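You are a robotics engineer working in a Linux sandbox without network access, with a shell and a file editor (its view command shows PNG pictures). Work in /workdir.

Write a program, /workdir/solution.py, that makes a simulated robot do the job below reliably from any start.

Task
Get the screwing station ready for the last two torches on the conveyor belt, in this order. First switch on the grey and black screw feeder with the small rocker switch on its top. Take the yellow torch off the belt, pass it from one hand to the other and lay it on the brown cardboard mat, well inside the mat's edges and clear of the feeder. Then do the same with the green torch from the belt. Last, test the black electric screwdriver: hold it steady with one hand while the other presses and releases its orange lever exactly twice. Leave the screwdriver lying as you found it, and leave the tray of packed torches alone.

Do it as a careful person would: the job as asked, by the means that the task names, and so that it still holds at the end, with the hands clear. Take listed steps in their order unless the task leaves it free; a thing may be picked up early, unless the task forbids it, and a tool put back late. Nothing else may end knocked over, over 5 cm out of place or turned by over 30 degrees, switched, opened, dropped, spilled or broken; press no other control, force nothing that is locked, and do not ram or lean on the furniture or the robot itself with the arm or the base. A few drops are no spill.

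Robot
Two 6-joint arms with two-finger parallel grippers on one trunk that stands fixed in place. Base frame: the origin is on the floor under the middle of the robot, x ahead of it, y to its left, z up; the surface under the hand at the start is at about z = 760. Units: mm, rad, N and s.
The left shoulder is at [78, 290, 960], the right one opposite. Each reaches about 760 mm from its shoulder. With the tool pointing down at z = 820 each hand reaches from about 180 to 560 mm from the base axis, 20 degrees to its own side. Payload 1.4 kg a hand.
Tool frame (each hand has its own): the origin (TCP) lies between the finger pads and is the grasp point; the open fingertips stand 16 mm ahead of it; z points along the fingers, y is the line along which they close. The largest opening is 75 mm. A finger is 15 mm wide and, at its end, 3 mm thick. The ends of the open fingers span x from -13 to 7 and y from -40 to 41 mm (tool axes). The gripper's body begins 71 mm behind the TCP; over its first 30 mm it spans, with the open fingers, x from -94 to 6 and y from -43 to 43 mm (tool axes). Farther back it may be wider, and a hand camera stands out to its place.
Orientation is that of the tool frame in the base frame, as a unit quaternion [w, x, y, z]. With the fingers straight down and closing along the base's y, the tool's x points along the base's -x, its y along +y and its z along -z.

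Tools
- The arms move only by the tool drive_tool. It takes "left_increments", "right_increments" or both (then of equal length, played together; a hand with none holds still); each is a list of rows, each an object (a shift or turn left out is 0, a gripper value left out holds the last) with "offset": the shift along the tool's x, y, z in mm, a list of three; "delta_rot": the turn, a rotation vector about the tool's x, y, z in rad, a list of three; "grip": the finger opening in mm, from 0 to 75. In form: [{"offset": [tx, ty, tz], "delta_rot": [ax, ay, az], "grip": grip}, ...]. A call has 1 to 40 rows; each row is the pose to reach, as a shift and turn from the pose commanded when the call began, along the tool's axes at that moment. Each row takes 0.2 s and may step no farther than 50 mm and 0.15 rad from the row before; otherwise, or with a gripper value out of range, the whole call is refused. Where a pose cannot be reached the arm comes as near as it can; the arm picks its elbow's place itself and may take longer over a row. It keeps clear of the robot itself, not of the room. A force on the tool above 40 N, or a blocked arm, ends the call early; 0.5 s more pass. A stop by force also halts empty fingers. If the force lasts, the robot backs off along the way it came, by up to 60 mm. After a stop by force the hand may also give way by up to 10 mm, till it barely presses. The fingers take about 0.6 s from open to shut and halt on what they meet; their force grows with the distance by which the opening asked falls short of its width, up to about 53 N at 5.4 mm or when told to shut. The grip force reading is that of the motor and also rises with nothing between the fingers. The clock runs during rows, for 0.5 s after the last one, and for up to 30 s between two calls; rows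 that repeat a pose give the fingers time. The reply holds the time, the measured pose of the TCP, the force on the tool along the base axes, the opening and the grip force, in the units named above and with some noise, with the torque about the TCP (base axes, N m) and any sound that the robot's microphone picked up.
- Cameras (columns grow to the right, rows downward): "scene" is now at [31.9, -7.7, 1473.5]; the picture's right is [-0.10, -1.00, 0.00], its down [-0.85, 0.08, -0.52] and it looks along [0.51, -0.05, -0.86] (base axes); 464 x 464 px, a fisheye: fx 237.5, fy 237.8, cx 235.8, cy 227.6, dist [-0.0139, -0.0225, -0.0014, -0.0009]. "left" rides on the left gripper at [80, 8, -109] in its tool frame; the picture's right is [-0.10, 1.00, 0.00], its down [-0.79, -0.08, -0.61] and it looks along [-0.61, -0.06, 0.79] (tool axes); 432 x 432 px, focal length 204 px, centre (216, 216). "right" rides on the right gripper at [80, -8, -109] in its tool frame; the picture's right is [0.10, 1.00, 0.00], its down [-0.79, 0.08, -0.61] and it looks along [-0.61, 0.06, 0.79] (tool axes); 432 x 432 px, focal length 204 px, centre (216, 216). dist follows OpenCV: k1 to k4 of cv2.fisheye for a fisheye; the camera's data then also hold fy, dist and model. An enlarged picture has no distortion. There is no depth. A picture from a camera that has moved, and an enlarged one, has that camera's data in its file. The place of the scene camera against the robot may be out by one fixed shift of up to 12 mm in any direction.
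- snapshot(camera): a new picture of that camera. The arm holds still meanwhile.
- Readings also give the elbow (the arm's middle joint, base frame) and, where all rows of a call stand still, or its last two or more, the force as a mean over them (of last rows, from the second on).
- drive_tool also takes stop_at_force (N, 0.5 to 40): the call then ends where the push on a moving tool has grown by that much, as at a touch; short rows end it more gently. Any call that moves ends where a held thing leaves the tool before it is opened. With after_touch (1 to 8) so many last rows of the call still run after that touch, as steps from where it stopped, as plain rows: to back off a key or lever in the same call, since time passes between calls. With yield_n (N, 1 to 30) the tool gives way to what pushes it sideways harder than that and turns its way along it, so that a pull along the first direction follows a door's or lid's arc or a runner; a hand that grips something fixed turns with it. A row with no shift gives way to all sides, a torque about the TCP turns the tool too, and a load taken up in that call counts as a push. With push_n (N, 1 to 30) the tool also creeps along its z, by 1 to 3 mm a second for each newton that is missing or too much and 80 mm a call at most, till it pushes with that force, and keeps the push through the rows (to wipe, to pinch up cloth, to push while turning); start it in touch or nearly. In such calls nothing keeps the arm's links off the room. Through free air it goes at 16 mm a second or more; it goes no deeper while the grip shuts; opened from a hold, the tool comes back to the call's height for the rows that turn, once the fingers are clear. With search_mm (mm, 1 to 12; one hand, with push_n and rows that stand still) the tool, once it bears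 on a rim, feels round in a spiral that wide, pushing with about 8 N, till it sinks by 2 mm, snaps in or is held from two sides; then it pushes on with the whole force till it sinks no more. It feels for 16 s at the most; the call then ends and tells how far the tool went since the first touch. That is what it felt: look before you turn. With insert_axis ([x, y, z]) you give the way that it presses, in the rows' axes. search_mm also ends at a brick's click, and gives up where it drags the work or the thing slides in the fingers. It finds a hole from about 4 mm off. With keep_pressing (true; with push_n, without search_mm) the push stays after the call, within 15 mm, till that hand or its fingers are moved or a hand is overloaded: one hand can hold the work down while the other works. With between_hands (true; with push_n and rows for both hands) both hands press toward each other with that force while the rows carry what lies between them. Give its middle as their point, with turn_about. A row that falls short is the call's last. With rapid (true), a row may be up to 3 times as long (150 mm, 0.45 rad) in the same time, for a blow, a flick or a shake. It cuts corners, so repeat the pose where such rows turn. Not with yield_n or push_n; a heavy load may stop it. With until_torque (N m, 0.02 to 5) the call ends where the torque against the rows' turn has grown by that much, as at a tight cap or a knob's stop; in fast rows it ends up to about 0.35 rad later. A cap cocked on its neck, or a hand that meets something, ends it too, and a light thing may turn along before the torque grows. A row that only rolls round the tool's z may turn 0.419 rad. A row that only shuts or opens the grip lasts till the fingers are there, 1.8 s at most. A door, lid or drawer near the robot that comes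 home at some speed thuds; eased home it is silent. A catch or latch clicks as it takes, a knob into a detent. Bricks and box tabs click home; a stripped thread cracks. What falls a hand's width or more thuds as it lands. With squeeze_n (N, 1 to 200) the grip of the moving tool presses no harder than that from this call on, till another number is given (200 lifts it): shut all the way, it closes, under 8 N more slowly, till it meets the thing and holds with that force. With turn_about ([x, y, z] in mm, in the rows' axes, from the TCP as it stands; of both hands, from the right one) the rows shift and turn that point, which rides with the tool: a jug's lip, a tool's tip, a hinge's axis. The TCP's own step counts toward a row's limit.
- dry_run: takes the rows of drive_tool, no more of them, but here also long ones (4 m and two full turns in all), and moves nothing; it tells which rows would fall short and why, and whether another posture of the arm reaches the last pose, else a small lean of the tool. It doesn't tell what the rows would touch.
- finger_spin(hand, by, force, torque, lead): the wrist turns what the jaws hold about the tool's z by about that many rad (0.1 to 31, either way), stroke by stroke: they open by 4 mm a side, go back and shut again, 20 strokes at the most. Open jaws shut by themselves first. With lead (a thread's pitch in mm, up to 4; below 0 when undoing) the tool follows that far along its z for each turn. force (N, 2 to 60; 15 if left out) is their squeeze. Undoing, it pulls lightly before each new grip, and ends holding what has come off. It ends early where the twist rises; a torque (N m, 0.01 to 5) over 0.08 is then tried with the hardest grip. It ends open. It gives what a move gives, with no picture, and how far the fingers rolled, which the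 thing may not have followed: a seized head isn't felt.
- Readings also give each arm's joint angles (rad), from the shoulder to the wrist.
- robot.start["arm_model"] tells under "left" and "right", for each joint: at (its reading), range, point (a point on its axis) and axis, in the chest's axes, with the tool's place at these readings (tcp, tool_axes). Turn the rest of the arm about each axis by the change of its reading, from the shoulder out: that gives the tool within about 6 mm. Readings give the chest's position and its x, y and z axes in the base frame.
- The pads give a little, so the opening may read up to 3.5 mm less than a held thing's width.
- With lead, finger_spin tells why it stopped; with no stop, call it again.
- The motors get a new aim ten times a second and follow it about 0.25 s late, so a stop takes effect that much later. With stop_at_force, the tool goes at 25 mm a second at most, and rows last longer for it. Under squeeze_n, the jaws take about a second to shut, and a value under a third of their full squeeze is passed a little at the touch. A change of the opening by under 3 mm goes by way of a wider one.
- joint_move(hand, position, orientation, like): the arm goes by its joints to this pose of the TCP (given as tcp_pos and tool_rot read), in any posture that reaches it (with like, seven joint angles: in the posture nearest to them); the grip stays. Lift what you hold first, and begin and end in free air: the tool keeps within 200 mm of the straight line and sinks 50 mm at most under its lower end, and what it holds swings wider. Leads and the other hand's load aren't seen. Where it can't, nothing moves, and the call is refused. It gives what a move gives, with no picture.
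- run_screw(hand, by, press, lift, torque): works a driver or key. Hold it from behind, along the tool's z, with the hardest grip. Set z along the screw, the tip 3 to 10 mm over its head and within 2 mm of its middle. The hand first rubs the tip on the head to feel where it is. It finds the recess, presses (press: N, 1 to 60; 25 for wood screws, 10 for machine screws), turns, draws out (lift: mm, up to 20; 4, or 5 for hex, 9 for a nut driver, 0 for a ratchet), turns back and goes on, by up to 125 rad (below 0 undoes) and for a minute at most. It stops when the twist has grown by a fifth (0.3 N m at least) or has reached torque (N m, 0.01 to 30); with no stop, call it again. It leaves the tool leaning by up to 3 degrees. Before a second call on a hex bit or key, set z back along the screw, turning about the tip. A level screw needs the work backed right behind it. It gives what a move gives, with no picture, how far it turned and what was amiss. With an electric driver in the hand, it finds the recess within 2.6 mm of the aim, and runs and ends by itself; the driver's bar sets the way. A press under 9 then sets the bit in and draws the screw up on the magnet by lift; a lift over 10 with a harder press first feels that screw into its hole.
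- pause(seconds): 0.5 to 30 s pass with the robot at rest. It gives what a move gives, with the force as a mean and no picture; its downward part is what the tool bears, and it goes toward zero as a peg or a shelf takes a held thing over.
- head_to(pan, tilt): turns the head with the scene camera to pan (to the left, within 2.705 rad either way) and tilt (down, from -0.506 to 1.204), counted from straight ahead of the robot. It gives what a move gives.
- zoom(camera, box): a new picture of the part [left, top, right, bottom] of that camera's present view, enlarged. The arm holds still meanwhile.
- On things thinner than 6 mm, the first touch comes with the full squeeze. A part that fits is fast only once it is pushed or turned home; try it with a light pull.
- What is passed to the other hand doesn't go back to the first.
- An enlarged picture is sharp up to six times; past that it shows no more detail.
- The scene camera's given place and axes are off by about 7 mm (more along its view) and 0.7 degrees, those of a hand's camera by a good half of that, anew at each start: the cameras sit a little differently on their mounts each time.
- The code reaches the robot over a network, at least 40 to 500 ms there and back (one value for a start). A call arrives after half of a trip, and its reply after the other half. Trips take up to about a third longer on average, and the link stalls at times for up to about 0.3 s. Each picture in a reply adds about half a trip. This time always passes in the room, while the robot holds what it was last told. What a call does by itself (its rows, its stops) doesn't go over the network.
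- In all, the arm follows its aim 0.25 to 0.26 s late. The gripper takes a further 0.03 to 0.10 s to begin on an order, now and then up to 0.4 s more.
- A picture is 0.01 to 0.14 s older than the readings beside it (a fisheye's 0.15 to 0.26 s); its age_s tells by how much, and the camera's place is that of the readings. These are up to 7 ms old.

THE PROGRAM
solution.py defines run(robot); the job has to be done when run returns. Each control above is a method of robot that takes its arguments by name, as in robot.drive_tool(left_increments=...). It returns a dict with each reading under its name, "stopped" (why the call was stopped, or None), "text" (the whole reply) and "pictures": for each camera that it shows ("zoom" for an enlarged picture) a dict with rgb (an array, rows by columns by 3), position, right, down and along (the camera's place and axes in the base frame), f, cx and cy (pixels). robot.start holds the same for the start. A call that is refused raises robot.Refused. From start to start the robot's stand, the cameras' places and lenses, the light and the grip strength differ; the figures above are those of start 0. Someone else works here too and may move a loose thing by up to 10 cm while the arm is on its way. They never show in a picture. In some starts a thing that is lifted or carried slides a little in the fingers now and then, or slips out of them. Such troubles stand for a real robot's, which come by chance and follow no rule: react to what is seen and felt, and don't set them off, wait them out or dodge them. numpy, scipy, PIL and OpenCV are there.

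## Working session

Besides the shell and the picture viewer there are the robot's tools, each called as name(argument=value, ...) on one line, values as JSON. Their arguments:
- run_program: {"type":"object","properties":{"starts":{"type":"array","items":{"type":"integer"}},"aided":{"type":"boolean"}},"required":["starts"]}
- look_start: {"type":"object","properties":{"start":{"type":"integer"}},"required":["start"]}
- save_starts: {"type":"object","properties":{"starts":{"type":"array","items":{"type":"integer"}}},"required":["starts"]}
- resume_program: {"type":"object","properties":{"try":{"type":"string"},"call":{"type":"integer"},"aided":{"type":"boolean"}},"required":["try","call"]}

Start 0 reads:
t: 0.0
left_tcp_pos: [298.2, 144.7, 1014.4]
left_tool_rot: [-0.008, 0.001, 1.0, 0.001]
left_wrist_force: [1.0, 0.4, 0.0]
left_moment: [0.0, 0.02, 0.02]
left_opening: 75.0
left_gripper_force: 0.3
left_joint angles: [0.501, 0.213, 0.0, 1.456, 1.487, 1.566, 0.499]
left_elbow: [127.2, 264.0, 1217.8]
right_tcp_pos: [280.3, -439.0, 1011.9]
right_tool_rot: [0.0, 0.0, 1.0, -0.007]
right_wrist_force: [0.5, -0.3, -0.3]
right_moment: [0.02, 0.0, -0.01]
right_opening: 75.0
right_gripper_force: 0.1
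right_joint angles: [-0.476, 0.101, 0.0, 1.592, 1.442, 1.585, -0.476]
right_elbow: [101.1, -321.0, 1223.0]
chest position: [-0.0, -0.0, 960.1]
chest axes: [[1.0, -0.0002, 0.0], [0.0002, 1.0, 0.0], [0.0, 0.0, 1.0]]
head pan, tilt: [-0.098, 1.028]
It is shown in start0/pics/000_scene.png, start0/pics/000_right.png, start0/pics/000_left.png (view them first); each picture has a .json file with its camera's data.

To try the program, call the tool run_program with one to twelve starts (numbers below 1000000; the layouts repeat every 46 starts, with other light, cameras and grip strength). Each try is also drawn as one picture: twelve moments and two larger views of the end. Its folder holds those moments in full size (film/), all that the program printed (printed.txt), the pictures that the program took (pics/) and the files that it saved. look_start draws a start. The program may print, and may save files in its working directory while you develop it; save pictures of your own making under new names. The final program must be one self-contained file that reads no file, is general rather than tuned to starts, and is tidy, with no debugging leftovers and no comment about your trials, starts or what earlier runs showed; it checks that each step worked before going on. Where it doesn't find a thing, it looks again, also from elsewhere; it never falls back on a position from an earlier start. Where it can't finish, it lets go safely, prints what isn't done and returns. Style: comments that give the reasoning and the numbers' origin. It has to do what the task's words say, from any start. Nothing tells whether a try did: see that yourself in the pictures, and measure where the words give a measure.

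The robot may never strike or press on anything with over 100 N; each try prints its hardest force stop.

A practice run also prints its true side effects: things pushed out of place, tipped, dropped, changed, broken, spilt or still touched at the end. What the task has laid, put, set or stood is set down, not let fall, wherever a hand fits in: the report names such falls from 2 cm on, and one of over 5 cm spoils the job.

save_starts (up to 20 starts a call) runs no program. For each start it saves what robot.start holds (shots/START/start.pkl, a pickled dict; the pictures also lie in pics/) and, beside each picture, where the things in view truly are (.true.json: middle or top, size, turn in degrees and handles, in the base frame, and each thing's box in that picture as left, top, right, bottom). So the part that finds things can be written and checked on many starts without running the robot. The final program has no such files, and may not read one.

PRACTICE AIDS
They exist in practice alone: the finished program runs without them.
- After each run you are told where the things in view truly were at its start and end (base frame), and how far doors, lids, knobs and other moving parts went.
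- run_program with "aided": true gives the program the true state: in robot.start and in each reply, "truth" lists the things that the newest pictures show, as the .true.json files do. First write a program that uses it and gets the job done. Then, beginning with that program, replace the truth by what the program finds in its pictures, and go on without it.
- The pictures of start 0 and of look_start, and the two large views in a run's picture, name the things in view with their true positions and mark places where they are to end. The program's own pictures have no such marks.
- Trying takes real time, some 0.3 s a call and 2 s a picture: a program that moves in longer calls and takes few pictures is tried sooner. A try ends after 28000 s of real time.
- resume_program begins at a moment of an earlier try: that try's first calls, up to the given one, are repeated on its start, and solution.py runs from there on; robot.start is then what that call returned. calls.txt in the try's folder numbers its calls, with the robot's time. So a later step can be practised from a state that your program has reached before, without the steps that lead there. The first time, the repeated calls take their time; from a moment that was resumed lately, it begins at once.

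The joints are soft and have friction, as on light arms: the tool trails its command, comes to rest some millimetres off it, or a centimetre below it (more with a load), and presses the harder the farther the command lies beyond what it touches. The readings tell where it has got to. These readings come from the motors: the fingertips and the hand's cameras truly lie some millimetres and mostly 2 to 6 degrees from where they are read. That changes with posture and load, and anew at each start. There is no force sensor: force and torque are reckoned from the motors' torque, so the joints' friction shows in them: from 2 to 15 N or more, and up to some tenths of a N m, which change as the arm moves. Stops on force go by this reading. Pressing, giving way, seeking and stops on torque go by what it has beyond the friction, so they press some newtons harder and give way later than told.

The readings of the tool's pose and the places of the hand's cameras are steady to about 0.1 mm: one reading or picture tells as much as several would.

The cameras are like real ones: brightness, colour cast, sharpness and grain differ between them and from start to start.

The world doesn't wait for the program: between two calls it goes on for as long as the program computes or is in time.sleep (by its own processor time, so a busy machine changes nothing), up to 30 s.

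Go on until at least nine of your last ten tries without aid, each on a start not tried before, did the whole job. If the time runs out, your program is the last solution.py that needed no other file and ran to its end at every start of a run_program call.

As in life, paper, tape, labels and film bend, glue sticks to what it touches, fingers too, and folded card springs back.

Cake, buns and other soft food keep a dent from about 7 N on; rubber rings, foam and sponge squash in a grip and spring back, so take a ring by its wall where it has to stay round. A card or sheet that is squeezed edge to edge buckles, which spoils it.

```bash
cd /workdir; ls -laR . | head -50; cat start0/pics/*.json; nproc; free -g; python3 -c "import cv2, scipy, numpy; print(cv2.__version__, scipy.__version__, numpy.__version__)"; python3 --version; pip list 2>/dev/null
```

```text
.:
total 16
drwxr-xr-x  4 agent agent 4096 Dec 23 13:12 .
drwxr-xr-x 22 root  root  4096 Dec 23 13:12 ..
drwxr-xr-x  2 agent agent 4096 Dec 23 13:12 pics
drwxr-xr-x  3 agent agent 4096 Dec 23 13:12 start0

./pics:
total 8
drwxr-xr-x 2 agent agent 4096 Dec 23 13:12 .
drwxr-xr-x 4 agent agent 4096 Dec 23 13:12 ..

./start0:
total 12
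drwxr-xr-x 3 agent agent 4096 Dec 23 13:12 .
drwxr-xr-x 4 agent agent 4096 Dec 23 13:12 ..
drwxr-xr-x 2 agent agent 4096 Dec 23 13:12 pics

./start0/pics:
total 784
drwxr-xr-x 2 agent agent   4096 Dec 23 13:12 .
drwxr-xr-x 3 agent agent   4096 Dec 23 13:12 ..
-rw-r--r-- 1 agent agent    197 Jan  1  1970 000_left.json
-rw-r--r-- 1 agent agent 235867 Jan  1  1970 000_left.png
-rw-r--r-- 1 agent agent    198 Jan  1  1970 000_right.json
-rw-r--r-- 1 agent agent 240475 Jan  1  1970 000_right.png
-rw-r--r-- 1 agent agent    274 Jan  1  1970 000_scene.json
-rw-r--r-- 1 agent agent 301648 Jan  1  1970 000_scene.png
{"position": [220.0, 151.7, 1125.5], "right": [0.0984, 0.9951, 0.0008], "down": [0.7957, -0.0792, 0.6005], "along": [0.5977, -0.0585, -0.7997], "f": 204.0, "cx": 216.0, "cy": 216.0, "age_s": 0.097}{"position": [199.6, -444.6, 1121.0], "right": [-0.0969, 0.9952, -0.0146], "down": [0.7867, 0.0855, 0.6113], "along": [0.6096, 0.0479, -0.7912], "f": 204.0, "cx": 216.0, "cy": 216.0, "age_s": 0.107}{"position": [31.9, -7.7, 1473.5], "right": [-0.0973, -0.9953, 0.0], "down": [-0.8526, 0.0833, -0.5159], "along": [0.5135, -0.0502, -0.8566], "f": 237.5, "cx": 235.8, "cy": 227.6, "fy": 237.8, "dist": [-0.0139, -0.0225, -0.0014, -0.0009], "model": "fisheye", "age_s": 0.187}2
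               total        used        free      shared  buff/cache   available
Mem:               3           0           3           0           0           3
Swap:              0           0           0
4.12.0 1.16.1 2.3.5
Python 3.13.15
```

View /workdir/start0/pics/000_scene.png

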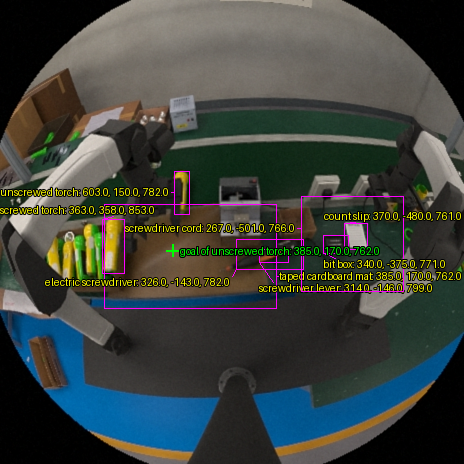

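View /workdir/start0/pics/000_right.png

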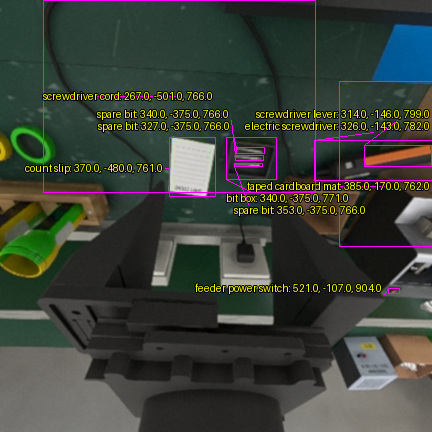

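View /workdir/start0/pics/000_left.png

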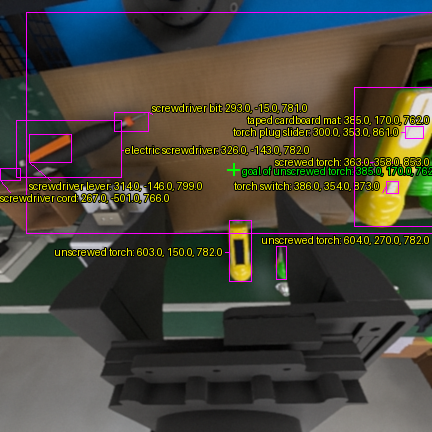

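save_starts(starts=[0,1,2,3,4,5,6,7,8,9,10,11,12,13,14,15,16,17,18,19])

```text
shots/0: start.pkl, pics/000_scene.true.json, pics/000_right.true.json, pics/000_left.true.json
shots/1: start.pkl, pics/000_scene.true.json, pics/000_right.true.json, pics/000_left.true.json
shots/2: start.pkl, pics/000_scene.true.json, pics/000_right.true.json, pics/000_left.true.json
shots/3: start.pkl, pics/000_scene.true.json, pics/000_right.true.json, pics/000_left.true.json
shots/4: start.pkl, pics/000_scene.true.json, pics/000_right.true.json, pics/000_left.true.json
shots/5: start.pkl, pics/000_scene.true.json, pics/000_right.true.json, pics/000_left.true.json
shots/6: start.pkl, pics/000_scene.true.json, pics/000_right.true.json, pics/000_left.true.json
shots/7: start.pkl, pics/000_scene.true.json, pics/000_right.true.json, pics/000_left.true.json
shots/8: start.pkl, pics/000_scene.true.json, pics/000_right.true.json, pics/000_left.true.json
shots/9: start.pkl, pics/000_scene.true.json, pics/000_right.true.json, pics/000_left.true.json
shots/10: start.pkl, pics/000_scene.true.json, pics/000_right.true.json, pics/000_left.true.json
shots/11: start.pkl, pics/000_scene.true.json, pics/000_right.true.json, pics/000_left.true.json
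shots/12: start.pkl, pics/000_scene.true.json, pics/000_right.true.json, pics/000_left.true.json
shots/13: start.pkl, pics/000_scene.true.json, pics/000_right.true.json, pics/000_left.true.json
shots/14: start.pkl, pics/000_scene.true.json, pics/000_right.true.json, pics/000_left.true.json
shots/15: start.pkl, pics/000_scene.true.json, pics/000_right.true.json, pics/000_left.true.json
shots/16: start.pkl, pics/000_scene.true.json, pics/000_right.true.json, pics/000_left.true.json
shots/17: start.pkl, pics/000_scene.true.json, pics/000_right.true.json, pics/000_left.true.json
shots/18: start.pkl, pics/000_scene.true.json, pics/000_right.true.json, pics/000_left.true.json
shots/19: start.pkl, pics/000_scene.true.json, pics/000_right.true.json, pics/000_left.true.json
```

look_start(start=1)

```text
t: 0.0
left_tcp_pos: [298.5, 146.7, 1015.3]
left_tool_rot: [-0.001, 0.002, 1.0, -0.002]
left_wrist_force: [0.2, 0.1, 0.1]
left_moment: [0.01, 0.02, -0.03]
left_opening: 75.0
left_gripper_force: 0.0
left_joint angles: [0.496, 0.199, 0.0, 1.468, 1.477, 1.567, 0.492]
left_elbow: [123.0, 266.0, 1218.9]
right_tcp_pos: [307.6, -300.1, 1014.6]
right_tool_rot: [0.005, -0.004, 1.0, -0.004]
right_wrist_force: [-0.1, -0.2, -0.1]
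right_moment: [0.01, 0.01, -0.03]
right_opening: 75.0
right_gripper_force: 0.0
right_joint angles: [0.005, 0.072, 0.0, 1.613, 1.447, 1.58, -0.003]
right_elbow: [98.9, -300.1, 1222.9]
chest position: [0.2, 0.2, 960.0]
chest axes: [[1.0, 0.0, 0.0], [0.0, 1.0, 0.0], [0.0, 0.0, 1.0]]
head pan, tilt: [-0.241, 1.201]
pictures: runs/002_start1/pics/000_scene.png, runs/002_start1/pics/000_right.png, runs/002_start1/pics/000_left.png
```

```bash
cd /workdir; ls shots/0 shots/0/pics; for c in scene right left; do echo == $c; cat shots/0/pics/000_$c.true.json; echo; done; python3 -c "
import pickle
d=pickle.load(open('shots/0/start.pkl','rb'))
for k,v in d.items():
    if k=='pictures':
        for c,p in v.items(): print(c,{a:(b if a!='rgb' else b.shape) for a,b in p.items()})
    else: print(k,repr(v))
"
```

```text
shots/0:
pics
start.pkl

shots/0/pics:
000_left.json
000_left.png
000_left.true.json
000_right.json
000_right.png
000_right.true.json
000_scene.json
000_scene.png
000_scene.true.json
== scene
{"time_s": 0.0, "things": [{"name": "feeder power switch", "centre": [521.0, -107.0, 904.0], "moves": "turns", "axis": [1.0, -0.06, 0.0], "pivot": [521.0, -107.0, 904.0], "now": -12.0, "shut_open": [-12.0, 12.0]}, {"name": "unscrewed torch", "centre": [603.0, 150.0, 782.0], "size": [55.0, 55.0, 168.0], "yaw": -90.0, "tilt": 87, "foot_top_z": [751.0, 814.0], "box": [174, 171, 189, 214]}, {"name": "taped cardboard mat", "top": [385.0, 170.0, 762.0], "size": [280.0, 280.0], "yaw": -90.0, "box": [104, 204, 276, 308]}, {"name": "unscrewed torch", "centre": [604.0, 270.0, 782.0], "size": [55.0, 55.0, 168.0], "yaw": -90.0, "tilt": 87, "foot_top_z": [751.0, 814.0]}, {"name": "electric screwdriver", "centre": [326.0, -143.0, 782.0], "size": [40.0, 42.0, 234.0], "yaw": -165.0, "tilt": 90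, "foot_top_z": [752.0, 811.0], "box": [236, 239, 303, 269]}, {"name": "screwdriver lever", "centre": [314.0, -146.0, 799.0], "moves": "turns", "axis": [-0.78, -0.21, -0.59], "pivot": [328.0, -194.0, 798.0], "now": -0.0, "shut_open": [0.0, 4.0], "box": [259, 249, 288, 262]}, {"name": "screwdriver cord", "centre": [267.0, -501.0, 766.0], "corners": [[498.0, -560.0, 817.0], [359.0, -257.0, 779.0], [150.0, -423.0, 763.0], [178.0, -658.0, 763.0]], "top_z": 817.0, "box": [301, 196, 403, 291]}, {"name": "spare bit", "centre": [327.0, -375.0, 766.0], "size": [4.0, 3.0, 50.0], "yaw": 173.0, "tilt": 90, "foot_top_z": [763.0, 768.0]}, {"name": "bit box", "centre": [340.0, -375.0, 771.0], "size": [75.0, 60.0, 22.0], "yaw": -94.0, "tilt": 0, "foot_top_z": [760.0, 782.0], "box": [323, 235, 348, 253]}, {"name": "spare bit", "centre": [340.0, -375.0, 766.0], "size": [4.0, 3.0, 50.0], "yaw": 176.0, "tilt": 90, "foot_top_z": [763.0, 768.0]}, {"name": "torch plug slider", "centre": [300.0, 353.0, 861.0], "moves": "slides", "axis": [-1.0, -0.02, -0.06], "now": 0.0, "shut_open": [0.0, 16.0]}, {"name": "spare bit", "centre": [353.0, -375.0, 766.0], "size": [4.0, 3.0, 50.0], "yaw": 179.0, "tilt": 90, "foot_top_z": [763.0, 768.0]}, {"name": "count slip", "centre": [370.0, -480.0, 761.0], "corners": [[427.0, -451.0, 760.0], [323.0, -436.0, 760.0], [313.0, -509.0, 760.0], [417.0, -524.0, 760.0]], "top_z": 761.0, "own_corners": [[323.0, -436.0, 760.0], [313.0, -509.0, 760.0], [417.0, -524.0, 760.0], [427.0, -451.0, 760.0]], "lies_open": 1.0, "box": [344, 223, 367, 249]}, {"name": "torch switch", "centre": [386.0, 354.0, 873.0], "moves": "slides", "axis": [1.0, 0.02, 0.06], "now": -0.0, "shut_open": [0.0, 5.0]}, {"name": "screwed torch", "centre": [363.0, 358.0, 853.0], "size": [55.0, 55.0, 168.0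], "yaw": 92.0, "tilt": 86, "foot_top_z": [815.0, 891.0], "box": [102, 219, 124, 273]}, {"name": "screwdriver bit", "centre": [293.0, -15.0, 781.0], "moves": "turns", "axis": [-0.26, 0.97, 0.01], "pivot": [282.0, 26.0, 781.0], "now": -0.0, "shut_open": [0.0, 360.0]}]}
== right
{"time_s": 0.0, "things": [{"name": "feeder power switch", "centre": [521.0, -107.0, 904.0], "moves": "turns", "axis": [1.0, -0.06, 0.0], "pivot": [521.0, -107.0, 904.0], "now": -12.0, "shut_open": [-12.0, 12.0], "box": [388, 288, 399, 293]}, {"name": "unscrewed torch", "centre": [603.0, 150.0, 782.0], "size": [55.0, 55.0, 168.0], "yaw": -90.0, "tilt": 87, "foot_top_z": [751.0, 814.0]}, {"name": "taped cardboard mat", "top": [385.0, 170.0, 762.0], "size": [280.0, 280.0], "yaw": -90.0, "box": [339, 81, 432, 246]}, {"name": "unscrewed torch", "centre": [604.0, 270.0, 782.0], "size": [55.0, 55.0, 168.0], "yaw": -90.0, "tilt": 87, "foot_top_z": [751.0, 814.0]}, {"name": "electric screwdriver", "centre": [326.0, -143.0, 782.0], "size": [40.0, 42.0, 234.0], "yaw": -165.0, "tilt": 90, "foot_top_z": [752.0, 811.0], "box": [314, 140, 432, 180]}, {"name": "screwdriver lever", "centre": [314.0, -146.0, 799.0], "moves": "turns", "axis": [-0.78, -0.21, -0.59], "pivot": [328.0, -194.0, 798.0], "now": -0.0, "shut_open": [0.0, 4.0], "box": [364, 145, 431, 166]}, {"name": "screwdriver cord", "centre": [267.0, -501.0, 766.0], "corners": [[498.0, -560.0, 817.0], [359.0, -257.0, 779.0], [150.0, -423.0, 763.0], [178.0, -658.0, 763.0]], "top_z": 817.0, "box": [43, 0, 315, 192]}, {"name": "spare bit", "centre": [327.0, -375.0, 766.0], "size": [4.0, 3.0, 50.0], "yaw": 173.0, "tilt": 90, "foot_top_z": [763.0, 768.0], "box": [236, 147, 264, 153]}, {"name": "bit box", "centre": [340.0, -375.0, 771.0], "size": [75.0, 60.0, 22.0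], "yaw": -94.0, "tilt": 0, "foot_top_z": [760.0, 782.0], "box": [226, 137, 276, 179]}, {"name": "spare bit", "centre": [340.0, -375.0, 766.0], "size": [4.0, 3.0, 50.0], "yaw": 176.0, "tilt": 90, "foot_top_z": [763.0, 768.0], "box": [235, 155, 263, 160]}, {"name": "torch plug slider", "centre": [300.0, 353.0, 861.0], "moves": "slides", "axis": [-1.0, -0.02, -0.06], "now": 0.0, "shut_open": [0.0, 16.0]}, {"name": "spare bit", "centre": [353.0, -375.0, 766.0], "size": [4.0, 3.0, 50.0], "yaw": 179.0, "tilt": 90, "foot_top_z": [763.0, 768.0], "box": [234, 163, 262, 166]}, {"name": "count slip", "centre": [370.0, -480.0, 761.0], "corners": [[427.0, -451.0, 760.0], [323.0, -436.0, 760.0], [313.0, -509.0, 760.0], [417.0, -524.0, 760.0]], "top_z": 761.0, "own_corners": [[323.0, -436.0, 760.0], [313.0, -509.0, 760.0], [417.0, -524.0, 760.0], [427.0, -451.0, 760.0]], "lies_open": 1.0, "box": [169, 137, 215, 196]}, {"name": "torch switch", "centre": [386.0, 354.0, 873.0], "moves": "slides", "axis": [1.0, 0.02, 0.06], "now": -0.0, "shut_open": [0.0, 5.0]}, {"name": "screwed torch", "centre": [363.0, 358.0, 853.0], "size": [55.0, 55.0, 168.0], "yaw": 92.0, "tilt": 86, "foot_top_z": [815.0, 891.0]}, {"name": "screwdriver bit", "centre": [293.0, -15.0, 781.0], "moves": "turns", "axis": [-0.26, 0.97, 0.01], "pivot": [282.0, 26.0, 781.0], "now": -0.0, "shut_open": [0.0, 360.0]}]}
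== left
{"time_s": 0.0, "things": [{"name": "feeder power switch", "centre": [521.0, -107.0, 904.0], "moves": "turns", "axis": [1.0, -0.06, 0.0], "pivot": [521.0, -107.0, 904.0], "now": -12.0, "shut_open": [-12.0, 12.0]}, {"name": "unscrewed torch", "centre": [603.0, 150.0, 782.0], "size": [55.0, 55.0, 168.0], "yaw": -90.0, "tilt": 87, "foot_top_z": [751.0, 814.0], "box": [229, 220, 251, 281]}, {"name": "taped cardboard mat", "top": [385.0, 170.0, 762.0], "size": [280.0, 280.0], "yaw": -90.0, "box": [26, 12, 432, 233]}, {"name": "unscrewed torch", "centre": [604.0, 270.0, 782.0], "size": [55.0, 55.0, 168.0], "yaw": -90.0, "tilt": 87, "foot_top_z": [751.0, 814.0], "box": [276, 246, 286, 279]}, {"name": "electric screwdriver", "centre": [326.0, -143.0, 782.0], "size": [40.0, 42.0, 234.0], "yaw": -165.0, "tilt": 90, "foot_top_z": [752.0, 811.0], "box": [16, 120, 121, 177]}, {"name": "screwdriver lever", "centre": [314.0, -146.0, 799.0], "moves": "turns", "axis": [-0.78, -0.21, -0.59], "pivot": [328.0, -194.0, 798.0], "now": -0.0, "shut_open": [0.0, 4.0], "box": [29, 134, 71, 162]}, {"name": "screwdriver cord", "centre": [267.0, -501.0, 766.0], "corners": [[498.0, -560.0, 817.0], [359.0, -257.0, 779.0], [150.0, -423.0, 763.0], [178.0, -658.0, 763.0]], "top_z": 817.0, "box": [0, 168, 20, 180]}, {"name": "spare bit", "centre": [327.0, -375.0, 766.0], "size": [4.0, 3.0, 50.0], "yaw": 173.0, "tilt": 90, "foot_top_z": [763.0, 768.0]}, {"name": "bit box", "centre": [340.0, -375.0, 771.0], "size": [75.0, 60.0, 22.0], "yaw": -94.0, "tilt": 0, "foot_top_z": [760.0, 782.0]}, {"name": "spare bit", "centre": [340.0, -375.0, 766.0], "size": [4.0, 3.0, 50.0], "yaw": 176.0, "tilt": 90, "foot_top_z": [763.0, 768.0]}, {"name": "torch plug slider", "centre": [300.0, 353.0, 861.0], "moves": "slides",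 "axis": [-1.0, -0.02, -0.06], "now": 0.0, "shut_open": [0.0, 16.0], "box": [405, 126, 423, 138]}, {"name": "spare bit", "centre": [353.0, -375.0, 766.0], "size": [4.0, 3.0, 50.0], "yaw": 179.0, "tilt": 90, "foot_top_z": [763.0, 768.0]}, {"name": "count slip", "centre": [370.0, -480.0, 761.0], "corners": [[427.0, -451.0, 760.0], [323.0, -436.0, 760.0], [313.0, -509.0, 760.0], [417.0, -524.0, 760.0]], "top_z": 761.0, "own_corners": [[323.0, -436.0, 760.0], [313.0, -509.0, 760.0], [417.0, -524.0, 760.0], [427.0, -451.0, 760.0]], "lies_open": 1.0}, {"name": "torch switch", "centre": [386.0, 354.0, 873.0], "moves": "slides", "axis": [1.0, 0.02, 0.06], "now": -0.0, "shut_open": [0.0, 5.0], "box": [386, 181, 398, 193]}, {"name": "screwed torch", "centre": [363.0, 358.0, 853.0], "size": [55.0, 55.0, 168.0], "yaw": 92.0, "tilt": 86, "foot_top_z": [815.0, 891.0], "box": [354, 87, 432, 226]}, {"name": "screwdriver bit", "centre": [293.0, -15.0, 781.0], "moves": "turns", "axis": [-0.26, 0.97, 0.01], "pivot": [282.0, 26.0, 781.0], "now": -0.0, "shut_open": [0.0, 360.0], "box": [114, 112, 148, 131]}]}
stopped None
text 't: 0.0\nleft_tcp_pos: [298.2, 144.7, 1014.4]\nleft_tool_rot: [-0.008, 0.001, 1.0, 0.001]\nleft_wrist_force: [1.0, 0.4, 0.0]\nleft_moment: [0.0, 0.02, 0.02]\nleft_opening: 75.0\nleft_gripper_force: 0.3\nleft_joint angles: [0.501, 0.213, 0.0, 1.456, 1.487, 1.566, 0.499]\nleft_elbow: [127.2, 264.0, 1217.8]\nright_tcp_pos: [280.3, -439.0, 1011.9]\nright_tool_rot: [0.0, 0.0, 1.0, -0.007]\nright_wrist_force: [0.5, -0.3, -0.3]\nright_moment: [0.02, 0.0, -0.01]\nright_opening: 75.0\nright_gripper_force: 0.1\nright_joint angles: [-0.476, 0.101, 0.0, 1.592, 1.442, 1.585, -0.476]\nright_elbow: [101.1, -321.0, 1223.0]\nchest position: [-0.0, -0.0, 960.1]\nchest axes: [[1.0, -0.0002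, 0.0], [0.0002, 1.0, 0.0], [0.0, 0.0, 1.0]]\nhead pan, tilt: [-0.098, 1.028]'
t 0.0
left_tcp_pos [298.2, 144.7, 1014.4]
left_tool_rot [-0.008, 0.001, 1.0, 0.001]
left_wrist_force [1.0, 0.4, 0.0]
left_moment [0.0, 0.02, 0.02]
left_opening 75.0
left_gripper_force 0.3
left_joint angles [0.501, 0.213, 0.0, 1.456, 1.487, 1.566, 0.499]
left_elbow [127.2, 264.0, 1217.8]
right_tcp_pos [280.3, -439.0, 1011.9]
right_tool_rot [0.0, 0.0, 1.0, -0.007]
right_wrist_force [0.5, -0.3, -0.3]
right_moment [0.02, 0.0, -0.01]
right_opening 75.0
right_gripper_force 0.1
right_joint angles [-0.476, 0.101, 0.0, 1.592, 1.442, 1.585, -0.476]
right_elbow [101.1, -321.0, 1223.0]
chest position [-0.0, -0.0, 960.1]
chest axes [[1.0, -0.0002, 0.0], [0.0002, 1.0, 0.0], [0.0, 0.0, 1.0]]
head pan, tilt [-0.098, 1.028]
scene {'position': array([  31.9,   -7.7, 1473.5]), 'right': array([-0.0973, -0.9953,  0.    ]), 'down': array([-0.8526,  0.0833, -0.5159]), 'along': array([ 0.5135, -0.0502, -0.8566]), 'f': 237.5, 'cx': 235.8, 'cy': 227.6, 'fy': 237.8, 'dist': array([-0.0139, -0.0225, -0.0014, -0.0009]), 'model': 'fisheye', 'age_s': 0.187, 'rgb': (464, 464, 3)}
right {'position': array([ 199.6, -444.6, 1121. ]), 'right': array([-0.0969,  0.9952, -0.0146]), 'down': array([0.7867, 0.0855, 0.6113]), 'along': array([ 0.6096,  0.0479, -0.7912]), 'f': 204.0, 'cx': 216.0, 'cy': 216.0, 'age_s': 0.107, 'rgb': (432, 432, 3)}
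left {'position': array([ 220. ,  151.7, 1125.5]), 'right': array([9.840e-02, 9.951e-01, 8.000e-04]), 'down': array([ 0.7957, -0.0792,  0.6005]), 'along': array([ 0.5977, -0.0585, -0.7997]), 'f': 204.0, 'cx': 216.0, 'cy': 216.0, 'age_s': 0.097, 'rgb': (432, 432, 3)}
arm_model {'left': {'at': [0.50039, 0.21328, 0.0, 1.45508, 1.48754, 1.56539, 0.49951], 'range': [[-2.58309, 3.01942], [-1.53589, 2.05949], [0.0, 0.0], [0.03491, 3.05433], [-1.53589, 1.53589], [0.03491, 3.10669], [-2.05949, 2.05949]], 'point': [[60.0, 300.0, -40.9], [77.5, 290.4, 0.0], [77.5, 290.4, 0.0], [126.5, 263.6, 258.0], [345.6, 143.8, 293.9], [379.3, 125.4, 219.3], [344.2, 144.4, 184.6]], 'axis': [[0.0, 0.0, -1.0], [0.4798, 0.8774, 0.0], [0.0, 0.0, 0.0], [0.4798, 0.8774, 0.0], [0.4798, 0.8774, 0.0], [0.8773, -0.4797, -0.0143], [0.0152, -0.0021, 0.9999]], 'slides': [False, False, False, False, False, False, False], 'tcp': [298.2, 144.7, 54.3], 'tool_axes': [[-0.9999, 0.0008, 0.0152], [0.0009, 1.0, 0.0021], [-0.0152, 0.0021, -0.9999]]}, 'right': {'at': [-0.477, 0.1014, 0.0, 1.59209, 1.44199, 1.58406, -0.47647], 'range': [[-2.58309, 3.01942], [-1.53589, 2.05949], [0.0, 0.0], [0.03491, 3.05433], [-1.53589, 1.53589], [0.03491, 3.10669], [-2.05949, 2.05949]], 'point': [[60.0, -300.0, -40.9], [77.8, -309.2, 0.0], [77.8, -309.2, 0.0], [101.5, -321.4, 262.6], [324.1, -436.4, 292.2], [359.6, -454.8, 218.4], [324.4, -437.2, 182.9]], 'axis': [[0.0, 0.0, 1.0], [0.4591, 0.8884, 0.0], [0.0, 0.0, 0.0], [0.4591, 0.8884, 0.0], [0.4591, 0.8884, 0.0], [-0.8884, 0.459, -0.006], [-0.0008, -0.0146, -0.9999]], 'slides': [False, False, False, False, False, False, False], 'tcp': [280.3, -439.1, 51.9], 'tool_axes': [[-1.0, 0.0006, 0.0007], [0.0005, 0.9999, -0.0146], [-0.0008, -0.0146, -0.9999]]}}
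```

save_starts(starts=[20,21,22,23,24,25,26,27,28,29,30,31,32,33,34,35,36,37,38,39])

```text
shots/20: start.pkl, pics/000_scene.true.json, pics/000_right.true.json, pics/000_left.true.json
shots/21: start.pkl, pics/000_scene.true.json, pics/000_right.true.json, pics/000_left.true.json
shots/22: start.pkl, pics/000_scene.true.json, pics/000_right.true.json, pics/000_left.true.json
shots/23: start.pkl, pics/000_scene.true.json, pics/000_right.true.json, pics/000_left.true.json
shots/24: start.pkl, pics/000_scene.true.json, pics/000_right.true.json, pics/000_left.true.json
shots/25: start.pkl, pics/000_scene.true.json, pics/000_right.true.json, pics/000_left.true.json
shots/26: start.pkl, pics/000_scene.true.json, pics/000_right.true.json, pics/000_left.true.json
shots/27: start.pkl, pics/000_scene.true.json, pics/000_right.true.json, pics/000_left.true.json
shots/28: start.pkl, pics/000_scene.true.json, pics/000_right.true.json, pics/000_left.true.json
shots/29: start.pkl, pics/000_scene.true.json, pics/000_right.true.json, pics/000_left.true.json
shots/30: start.pkl, pics/000_scene.true.json, pics/000_right.true.json, pics/000_left.true.json
shots/31: start.pkl, pics/000_scene.true.json, pics/000_right.true.json, pics/000_left.true.json
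shots/32: start.pkl, pics/000_scene.true.json, pics/000_right.true.json, pics/000_left.true.json
shots/33: start.pkl, pics/000_scene.true.json, pics/000_right.true.json, pics/000_left.true.json
shots/34: start.pkl, pics/000_scene.true.json, pics/000_right.true.json, pics/000_left.true.json
shots/35: start.pkl, pics/000_scene.true.json, pics/000_right.true.json, pics/000_left.true.json
shots/36: start.pkl, pics/000_scene.true.json, pics/000_right.true.json, pics/000_left.true.json
shots/37: start.pkl, pics/000_scene.true.json, pics/000_right.true.json, pics/000_left.true.json
shots/38: start.pkl, pics/000_scene.true.json, pics/000_right.true.json, pics/000_left.true.json
shots/39: start.pkl, pics/000_scene.true.json, pics/000_right.true.json, pics/000_left.true.json
```

save_starts(starts=[40,41,42,43,44,45])

```text
shots/40: start.pkl, pics/000_scene.true.json, pics/000_right.true.json, pics/000_left.true.json
shots/41: start.pkl, pics/000_scene.true.json, pics/000_right.true.json, pics/000_left.true.json
shots/42: start.pkl, pics/000_scene.true.json, pics/000_right.true.json, pics/000_left.true.json
shots/43: start.pkl, pics/000_scene.true.json, pics/000_right.true.json, pics/000_left.true.json
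shots/44: start.pkl, pics/000_scene.true.json, pics/000_right.true.json, pics/000_left.true.json
shots/45: start.pkl, pics/000_scene.true.json, pics/000_right.true.json, pics/000_left.true.json
```

```bash
cd /workdir; mkdir -p dev; cat > dev/summ.py <<'E'
import json,pickle,sys
names=set()
for s in range(46):
    th=[]
    for c in ['scene','left','right']:
        for t in json.load(open(f'shots/{s}/pics/000_{c}.true.json'))['things']:
            t=dict(t); t.pop('box',None)
            if t not in th: th.append(t)
    d=pickle.load(open(f'shots/{s}/start.pkl','rb'))
    o=f'{s:2d} '
    def c(t): return str([int(x) for x in t.get('centre',t.get('top'))]).replace(' ','')
    for n in ['feeder power switch','unscrewed torch','taped cardboard mat','electric screwdriver','screwdriver lever']:
        for t in th:
            names.add(t['name'])
            if t['name']==n:
                o+=f"{n.split()[-1][:3]}{c(t)}{t.get('yaw','')}{str(t.get('axis','')).replace(' ','')} "
    print(o)
print(names)
for s in range(46):
    d=pickle.load(open(f'shots/{s}/start.pkl','rb'))
    print(s,d['left_tcp_pos'],d['right_tcp_pos'],d['head pan, tilt'],d['chest position'],d['pictures']['scene']['position'],d['pictures']['scene']['f'],d['pictures']['left']['f'],d['pictures']['right']['f'],d['pictures']['scene']['rgb'].shape[:2])
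E
python3 dev/summ.py
```

```text
 0 swi[521,-107,904][1.0,-0.06,0.0] tor[603,150,782]-90.0 tor[604,270,782]-90.0 mat[385,170,762]-90.0 scr[326,-143,782]-165.0 lev[314,-146,799][-0.78,-0.21,-0.59] 
 1 swi[471,-157,904][1.0,-0.06,0.0] tor[553,100,782]-90.0 tor[554,220,782]-90.0 mat[335,120,762]-90.0 scr[276,-193,782]-165.0 lev[264,-196,799][-0.78,-0.21,-0.59] 
 2 swi[521,-207,904][1.0,-0.06,0.0] tor[603,50,782]-90.0 tor[604,170,782]-90.0 mat[385,70,762]-90.0 scr[326,-243,782]-165.0 lev[314,-246,799][-0.78,-0.21,-0.59] 
 3 swi[571,-157,904][1.0,-0.06,0.0] tor[653,100,782]-90.0 tor[654,220,782]-90.0 mat[435,120,762]-90.0 scr[376,-193,782]-165.0 lev[364,-196,799][-0.78,-0.21,-0.59] 
 4 tor[603,100,782]-90.0 tor[604,220,782]-90.0 mat[385,120,762]-90.0 scr[326,-193,782]-165.0 lev[314,-196,799][-0.78,-0.21,-0.59] 
 5 swi[521,-107,904][1.0,-0.06,0.0] tor[603,150,782]-90.0 tor[604,270,782]-90.0 mat[385,170,762]-90.0 scr[326,-143,782]-165.0 lev[314,-146,799][-0.78,-0.21,-0.59] 
 6 swi[471,-157,904][1.0,-0.06,0.0] tor[553,100,782]-90.0 tor[554,220,782]-90.0 mat[335,120,762]-90.0 scr[276,-193,782]-165.0 lev[264,-196,799][-0.78,-0.21,-0.59] 
 7 swi[521,-207,904][1.0,-0.06,0.0] tor[603,50,782]-90.0 tor[604,170,782]-90.0 mat[385,70,762]-90.0 scr[326,-243,782]-165.0 lev[314,-246,799][-0.78,-0.21,-0.59] 
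 8 tor[653,100,782]-90.0 tor[654,220,782]-90.0 mat[435,120,762]-90.0 scr[376,-193,782]-165.0 lev[364,-196,799][-0.78,-0.21,-0.59] 
 9 swi[521,-157,904][1.0,-0.06,0.0] tor[603,100,782]-90.0 tor[604,220,782]-90.0 mat[385,120,762]-90.0 scr[326,-193,782]-165.0 lev[314,-196,799][-0.78,-0.21,-0.59] 
10 swi[521,-107,904][1.0,-0.06,0.0] tor[603,150,782]-90.0 tor[604,270,782]-90.0 mat[385,170,762]-90.0 scr[326,-143,782]-165.0 lev[314,-146,799][-0.78,-0.21,-0.59] 
11 tor[553,100,782]-90.0 tor[554,220,782]-90.0 mat[335,120,762]-90.0 scr[276,-193,782]-165.0 lev[264,-196,799][-0.78,-0.21,-0.59] 
12 swi[521,-207,904][1.0,-0.06,0.0] tor[603,50,782]-90.0 tor[604,170,782]-90.0 mat[385,70,762]-90.0 scr[326,-243,782]-165.0 lev[314,-246,799][-0.78,-0.21,-0.59] 
13 swi[571,-157,904][1.0,-0.06,0.0] tor[653,100,782]-90.0 tor[654,220,782]-90.0 mat[435,120,762]-90.0 scr[376,-193,782]-165.0 lev[364,-196,799][-0.78,-0.21,-0.59] 
14 swi[521,-157,904][1.0,-0.06,0.0] tor[603,100,782]-90.0 tor[604,220,782]-90.0 mat[385,120,762]-90.0 scr[326,-193,782]-165.0 lev[314,-196,799][-0.78,-0.21,-0.59] 
15 swi[521,-107,904][1.0,-0.06,0.0] tor[603,150,782]-90.0 tor[604,270,782]-90.0 mat[385,170,762]-90.0 scr[326,-143,782]-165.0 lev[314,-146,799][-0.78,-0.21,-0.59] 
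16 swi[471,-157,904][1.0,-0.06,0.0] tor[553,100,782]-90.0 tor[554,220,782]-90.0 mat[335,120,762]-90.0 scr[276,-193,782]-165.0 lev[264,-196,799][-0.78,-0.21,-0.59] 
17 tor[603,50,782]-90.0 tor[604,170,782]-90.0 mat[385,70,762]-90.0 scr[326,-243,782]-165.0 lev[314,-246,799][-0.78,-0.21,-0.59] 
18 tor[653,100,782]-90.0 tor[654,220,782]-90.0 mat[435,120,762]-90.0 scr[376,-193,782]-165.0 lev[364,-196,799][-0.78,-0.21,-0.59] 
19 swi[521,-157,904][1.0,-0.06,0.0] tor[603,100,782]-90.0 tor[604,220,782]-90.0 mat[385,120,762]-90.0 scr[326,-193,782]-165.0 lev[314,-196,799][-0.78,-0.21,-0.59] 
20 tor[603,150,782]-90.0 tor[604,270,782]-90.0 mat[385,170,762]-90.0 scr[326,-143,782]-165.0 lev[314,-146,799][-0.78,-0.21,-0.59] 
21 swi[471,-157,904][1.0,-0.06,0.0] tor[553,100,782]-90.0 tor[554,220,782]-90.0 mat[335,120,762]-90.0 scr[276,-193,782]-165.0 lev[264,-196,799][-0.78,-0.21,-0.59] 
22 swi[521,-207,904][1.0,-0.06,0.0] tor[603,50,782]-90.0 tor[604,170,782]-90.0 mat[385,70,762]-90.0 scr[326,-243,782]-165.0 lev[314,-246,799][-0.78,-0.21,-0.59] 
23 tor[653,100,782]-90.0 tor[654,220,782]-90.0 mat[435,120,762]-90.0 scr[376,-193,782]-165.0 lev[364,-196,799][-0.78,-0.21,-0.59] 
24 swi[521,-157,904][1.0,-0.06,0.0] tor[603,100,782]-90.0 tor[604,220,782]-90.0 mat[385,120,762]-90.0 scr[326,-193,782]-165.0 lev[314,-196,799][-0.78,-0.21,-0.59] 
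25 swi[521,-107,904][1.0,-0.06,0.0] tor[603,150,782]-90.0 tor[604,270,782]-90.0 mat[385,170,762]-90.0 scr[326,-143,782]-165.0 lev[314,-146,799][-0.78,-0.21,-0.59] 
26 tor[553,100,782]-90.0 tor[554,220,782]-90.0 mat[335,120,762]-90.0 scr[276,-193,782]-165.0 lev[264,-196,799][-0.78,-0.21,-0.59] 
27 tor[603,50,782]-90.0 tor[604,170,782]-90.0 mat[385,70,762]-90.0 scr[326,-243,782]-165.0 lev[314,-246,799][-0.78,-0.21,-0.59] 
28 tor[653,100,782]-90.0 tor[654,220,782]-90.0 mat[435,120,762]-90.0 scr[376,-193,782]-165.0 lev[364,-196,799][-0.78,-0.21,-0.59] 
29 tor[603,100,782]-90.0 tor[604,220,782]-90.0 mat[385,120,762]-90.0 scr[326,-193,782]-165.0 lev[314,-196,799][-0.78,-0.21,-0.59] 
30 swi[521,-107,904][1.0,-0.06,0.0] tor[603,150,782]-90.0 tor[604,270,782]-90.0 mat[385,170,762]-90.0 scr[326,-143,782]-165.0 lev[314,-146,799][-0.78,-0.21,-0.59] 
31 swi[471,-157,904][1.0,-0.06,0.0] tor[553,100,782]-90.0 tor[554,220,782]-90.0 mat[335,120,762]-90.0 scr[276,-193,782]-165.0 lev[264,-196,799][-0.78,-0.21,-0.59] 
32 swi[521,-207,904][1.0,-0.06,0.0] tor[603,50,782]-90.0 tor[604,170,782]-90.0 mat[385,70,762]-90.0 scr[326,-243,782]-165.0 lev[314,-246,799][-0.78,-0.21,-0.59] 
33 swi[571,-157,904][1.0,-0.06,0.0] tor[653,100,782]-90.0 tor[654,220,782]-90.0 mat[435,120,762]-90.0 scr[376,-193,782]-165.0 lev[364,-196,799][-0.78,-0.21,-0.59] 
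34 tor[603,100,782]-90.0 tor[604,220,782]-90.0 mat[385,120,762]-90.0 scr[326,-193,782]-165.0 lev[314,-196,799][-0.78,-0.21,-0.59] 
35 tor[603,50,782]-90.0 tor[604,170,782]-90.0 mat[385,70,762]-90.0 scr[326,-243,782]-165.0 lev[314,-246,799][-0.78,-0.21,-0.59] 
36 tor[653,100,782]-90.0 tor[654,220,782]-90.0 mat[435,120,762]-90.0 scr[376,-193,782]-165.0 lev[364,-196,799][-0.78,-0.21,-0.59] 
37 swi[521,-157,904][1.0,-0.06,0.0] tor[603,100,782]-90.0 tor[604,220,782]-90.0 mat[385,120,762]-90.0 scr[326,-193,782]-165.0 lev[314,-196,799][-0.78,-0.21,-0.59] 
38 swi[521,-207,904][1.0,-0.06,0.0] tor[603,50,782]-90.0 tor[604,170,782]-90.0 mat[385,70,762]-90.0 scr[326,-243,782]-165.0 lev[314,-246,799][-0.78,-0.21,-0.59] 
39 tor[653,100,782]-90.0 tor[654,220,782]-90.0 mat[435,120,762]-90.0 scr[376,-193,782]-165.0 lev[364,-196,799][-0.78,-0.21,-0.59] 
40 tor[603,100,782]-90.0 tor[604,220,782]-90.0 mat[385,120,762]-90.0 scr[326,-193,782]-165.0 lev[314,-196,799][-0.78,-0.21,-0.59] 
41 tor[653,100,782]-90.0 tor[654,220,782]-90.0 mat[435,120,762]-90.0 scr[376,-193,782]-165.0 lev[364,-196,799][-0.78,-0.21,-0.59] 
42 swi[521,-157,904][1.0,-0.06,0.0] tor[603,100,782]-90.0 tor[604,220,782]-90.0 mat[385,120,762]-90.0 scr[326,-193,782]-165.0 lev[314,-196,799][-0.78,-0.21,-0.59] 
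43 tor[603,100,782]-90.0 tor[604,220,782]-90.0 mat[385,120,762]-90.0 scr[326,-193,782]-165.0 lev[314,-196,799][-0.78,-0.21,-0.59] 
44 tor[603,100,782]-90.0 tor[604,220,782]-90.0 mat[385,120,762]-90.0 scr[326,-193,782]-165.0 lev[314,-196,799][-0.78,-0.21,-0.59] 
45 swi[521,-157,904][1.0,-0.06,0.0] tor[603,100,782]-90.0 tor[604,220,782]-90.0 mat[385,120,762]-90.0 scr[326,-193,782]-165.0 lev[314,-196,799][-0.78,-0.21,-0.59] 
{'screw feeder', 'electric screwdriver', 'feeder plug', 'feeder power switch', 'bit box', 'screwdriver bit', 'feeder cord', 'screwdriver lever', 'taped cardboard mat', 'torch plug slider', 'torch switch', 'count slip', 'screwed torch', 'unscrewed torch', 'direction switch', 'screw box', 'spare bit', 'screwdriver cord'}
0 [298.2, 144.7, 1014.4] [280.3, -439.0, 1011.9] [-0.098, 1.028] [-0.0, -0.0, 960.1] [  31.9   -7.7 1473.5] 237.5 204.0 204.0 (464, 464)
1 [298.5, 146.7, 1015.3] [307.6, -300.1, 1014.6] [-0.241, 1.201] [0.2, 0.2, 960.0] [  15.4  -15.1 1461.3] 237.5 204.0 204.0 (464, 464)
2 [264.2, 71.8, 1015.6] [244.1, -482.0, 1013.7] [-0.227, 0.965] [0.1, 0.1, 959.8] [  35.1  -18.7 1478.6] 237.5 204.0 204.0 (464, 464)
3 [258.3, 87.3, 1015.3] [303.6, -138.3, 1014.7] [0.325, 1.096] [0.0, 0.2, 960.0] [  22.8   23.1 1468.4] 237.5 204.0 204.0 (464, 464)
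4 [259.0, 88.1, 1014.8] [262.9, -460.0, 1013.6] [-0.511, 1.201] [-0.1, -0.1, 960.1] [   9.1  -31.  1461.4] 237.5 204.0 204.0 (464, 464)
5 [282.7, 179.6, 1015.3] [280.4, -438.1, 1011.9] [-0.443, 0.984] [-0.1, -0.1, 960.0] [  27.9  -35.1 1477.2] 237.5 204.0 204.0 (464, 464)
6 [300.0, 149.8, 1015.0] [305.6, -299.7, 1013.8] [0.396, 0.829] [-0.4, -0.1, 959.8] [  39.7   35.7 1490.7] 237.5 204.0 204.0 (464, 464)
7 [263.5, 73.1, 1014.9] [283.9, -173.6, 1015.3] [-0.23, 1.201] [0.1, 0.1, 959.9] [  15.6  -14.4 1461.3] 237.5 204.0 204.0 (464, 464)
8 [301.3, 144.7, 1014.9] [261.8, -460.1, 1013.2] [-0.298, 1.011] [-0.0, -0.2, 959.9] [  30.2  -23.4 1474.9] 237.5 204.0 204.0 (464, 464)
9 [305.2, 136.4, 1014.6] [264.3, -463.1, 1012.6] [-0.382, 0.876] [0.1, 0.0, 960.0] [  37.2  -33.4 1486.3] 237.5 204.0 204.0 (464, 464)
10 [295.0, 154.1, 1015.0] [280.4, -438.4, 1011.0] [0.438, 0.728] [0.2, -0.1, 960.1] [  43.5   42.  1500.4] 237.5 204.0 204.0 (464, 464)
11 [250.7, 110.1, 1014.4] [304.9, -299.9, 1013.8] [0.168, 0.841] [-0.1, 0.2, 960.0] [  44.8   15.3 1489.6] 237.5 204.0 204.0 (464, 464)
12 [260.0, 76.4, 1014.7] [324.8, -225.6, 1014.8] [0.204, 0.719] [-0.1, -0.0, 960.2] [  51.3   20.1 1501.2] 237.5 204.0 204.0 (464, 464)
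13 [301.0, 144.8, 1015.3] [295.7, -152.3, 1014.7] [-0.229, 1.201] [0.0, 0.1, 960.0] [  15.5  -14.4 1461.4] 237.5 204.0 204.0 (464, 464)
14 [296.9, 155.4, 1014.9] [262.8, -459.1, 1013.5] [-0.539, 1.052] [0.0, -0.1, 960.0] [  19.5  -39.1 1471.7] 237.5 204.0 204.0 (464, 464)
15 [297.6, 149.6, 1014.0] [279.1, -437.2, 1012.3] [-0.318, 1.148] [-0.1, 0.1, 960.1] [  18.5  -21.2 1464.7] 237.5 204.0 204.0 (464, 464)
16 [249.9, 105.0, 1014.9] [305.8, -299.9, 1013.6] [-0.347, 1.173] [-0.2, -0.2, 960.0] [  15.9  -22.5 1463.2] 237.5 204.0 204.0 (464, 464)
17 [258.9, 85.8, 1015.2] [245.0, -483.9, 1013.0] [-0.194, 1.201] [-0.0, -0.1, 960.1] [  16.   -12.2 1461.3] 237.5 204.0 204.0 (464, 464)
18 [255.0, 97.4, 1015.9] [261.9, -460.6, 1013.7] [0.414, 0.843] [-0.0, 0.0, 960.0] [  38.2   37.  1489.4] 237.5 204.0 204.0 (464, 464)
19 [251.2, 108.4, 1014.6] [264.4, -462.6, 1012.0] [0.187, 0.834] [-0.1, -0.1, 960.1] [  44.9   17.2 1490.2] 237.5 204.0 204.0 (464, 464)
20 [303.6, 136.8, 1015.5] [278.7, -437.9, 1012.7] [-0.354, 1.171] [-0.1, 0.0, 960.1] [  15.7  -22.9 1463.3] 237.5 204.0 204.0 (464, 464)
21 [303.9, 141.5, 1015.3] [306.3, -300.3, 1013.1] [-0.311, 1.201] [0.2, -0.1, 960.1] [  14.2  -19.3 1461.4] 237.5 204.0 204.0 (464, 464)
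22 [251.3, 104.8, 1014.8] [279.7, -179.7, 1014.9] [0.12, 0.862] [0.1, 0.1, 959.9] [  44.1   10.9 1487.7] 237.5 204.0 204.0 (464, 464)
23 [259.8, 82.6, 1016.1] [262.9, -459.7, 1012.2] [0.335, 1.201] [-0.1, 0.0, 960.2] [  13.7   20.8 1461.4] 237.5 204.0 204.0 (464, 464)
24 [300.7, 144.3, 1014.2] [265.4, -462.5, 1013.1] [-0.003, 0.911] [0.0, -0.1, 960.0] [ 4.1300e+01 -4.0000e-01  1.4833e+03] 237.5 204.0 204.0 (464, 464)
25 [322.9, 225.2, 1015.1] [279.2, -436.9, 1013.4] [-0.354, 1.201] [-0.1, -0.1, 960.2] [  13.3  -21.9 1461.3] 237.5 204.0 204.0 (464, 464)
26 [256.6, 94.9, 1015.3] [308.0, -300.5, 1015.4] [-0.01, 1.058] [0.0, -0.1, 960.0] [ 2.9900e+01 -8.0000e-01  1.4713e+03] 237.5 204.0 204.0 (464, 464)
27 [263.5, 73.7, 1015.3] [245.1, -483.5, 1012.8] [0.318, 0.894] [-0.0, -0.1, 960.1] [  38.1   27.7 1484.8] 237.5 204.0 204.0 (464, 464)
28 [294.3, 154.0, 1014.9] [262.9, -459.3, 1013.1] [0.0, 1.026] [-0.1, 0.1, 960.1] [  32.4   -0.  1473.6] 237.5 204.0 204.0 (464, 464)
29 [254.0, 97.7, 1015.5] [262.9, -458.8, 1014.3] [-0.469, 0.855] [0.1, -0.3, 959.9] [  35.4  -41.2 1488.4] 237.5 204.0 204.0 (464, 464)
30 [298.6, 148.7, 1015.1] [280.5, -438.5, 1011.3] [0.449, 0.974] [-0.2, -0.0, 959.8] [  28.5   35.8 1478. ] 237.5 204.0 204.0 (464, 464)
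31 [304.2, 139.0, 1015.0] [305.9, -299.7, 1014.7] [0.281, 1.201] [0.2, 0.0, 959.8] [  14.8   17.5 1461.4] 237.5 204.0 204.0 (464, 464)
32 [253.9, 104.6, 1015.7] [283.1, -175.8, 1014.8] [0.042, 1.201] [0.1, 0.1, 959.9] [  17.2    2.6 1461.4] 237.5 204.0 204.0 (464, 464)
33 [291.0, 161.4, 1014.8] [297.3, -159.2, 1017.7] [-0.147, 1.042] [0.1, 0.0, 960.1] [  30.4  -11.3 1472.5] 237.5 204.0 204.0 (464, 464)
34 [260.5, 84.8, 1015.2] [265.1, -462.1, 1013.2] [-0.489, 0.972] [-0.0, -0.0, 960.1] [  27.   -38.9 1478.1] 237.5 204.0 204.0 (464, 464)
35 [253.1, 105.7, 1015.0] [245.4, -484.1, 1013.7] [0.127, 1.136] [-0.0, -0.1, 960.0] [  22.5    8.8 1465.6] 237.5 204.0 204.0 (464, 464)
36 [260.2, 86.0, 1014.9] [262.8, -460.5, 1012.8] [-0.38, 1.072] [-0.1, 0.2, 960.0] [  23.3  -27.7 1470.2] 237.5 204.0 204.0 (464, 464)
37 [304.0, 135.8, 1015.6] [262.7, -460.0, 1013.4] [-0.349, 0.86] [0.1, -0.3, 960.0] [  39.4  -31.1 1487.9] 237.5 204.0 204.0 (464, 464)
38 [266.1, 64.4, 1015.1] [284.4, -174.4, 1014.7] [0.358, 1.119] [-0.0, -0.2, 960.2] [  20.2   24.7 1466.9] 237.5 204.0 204.0 (464, 464)
39 [295.0, 153.8, 1015.3] [261.6, -460.1, 1012.9] [0.094, 0.853] [-0.0, 0.2, 960.1] [  44.8    8.7 1488.4] 237.5 204.0 204.0 (464, 464)
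40 [259.0, 88.7, 1015.0] [263.1, -460.0, 1012.0] [-0.534, 1.201] [-0.0, -0.1, 960.0] [   8.5  -32.1 1461.4] 237.5 204.0 204.0 (464, 464)
41 [306.1, 136.2, 1015.0] [262.3, -459.4, 1011.7] [-0.063, 0.846] [-0.0, 0.0, 960.1] [  45.5   -5.7 1489. ] 237.5 204.0 204.0 (464, 464)
42 [299.3, 148.8, 1014.3] [262.0, -459.8, 1012.4] [0.44, 1.018] [0.0, 0.0, 960.2] [  25.6   33.8 1474.4] 237.5 204.0 204.0 (464, 464)
43 [257.2, 95.5, 1013.7] [265.3, -462.9, 1013.6] [0.073, 0.99] [-0.0, -0.1, 959.9] [  35.2    6.  1476.7] 237.5 204.0 204.0 (464, 464)
44 [250.6, 106.4, 1014.7] [262.1, -460.4, 1013.0] [0.276, 0.744] [-0.0, -0.1, 959.9] [  48.3   26.6 1498.8] 237.5 204.0 204.0 (464, 464)
45 [294.9, 153.6, 1014.8] [262.0, -459.3, 1012.0] [-0.169, 1.129] [-0.2, 0.1, 960.1] [  22.7  -11.7 1466.1] 237.5 204.0 204.0 (464, 464)
```

```bash
cd /workdir; cat > dev/mont.py <<'E'
import sys,cv2,numpy as np
def mont(files,out,cols=3,size=None):
    ims=[cv2.imread(f) if isinstance(f,str) else f for f in files]
    if size: ims=[cv2.resize(i,(size,int(size*i.shape[0]/i.shape[1])),interpolation=cv2.INTER_CUBIC if size>i.shape[1] else cv2.INTER_AREA) for i in ims]
    h=max(i.shape[0] for i in ims); w=max(i.shape[1] for i in ims)
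    rows=(len(ims)+cols-1)//cols
    M=np.zeros((rows*h,cols*w,3),np.uint8)
    for k,i in enumerate(ims):
        M[k//cols*h:k//cols*h+i.shape[0],k%cols*w:k%cols*w+i.shape[1]]=i
    cv2.imwrite(out,M)
if __name__=='__main__':
    mont(sys.argv[4:],sys.argv[1],int(sys.argv[2]),int(sys.argv[3]) or None)
E
python3 dev/mont.py pics/m1.png 3 600 shots/{0,1,2,3,4,5}/pics/000_scene.png
```

```text
(no output)
```

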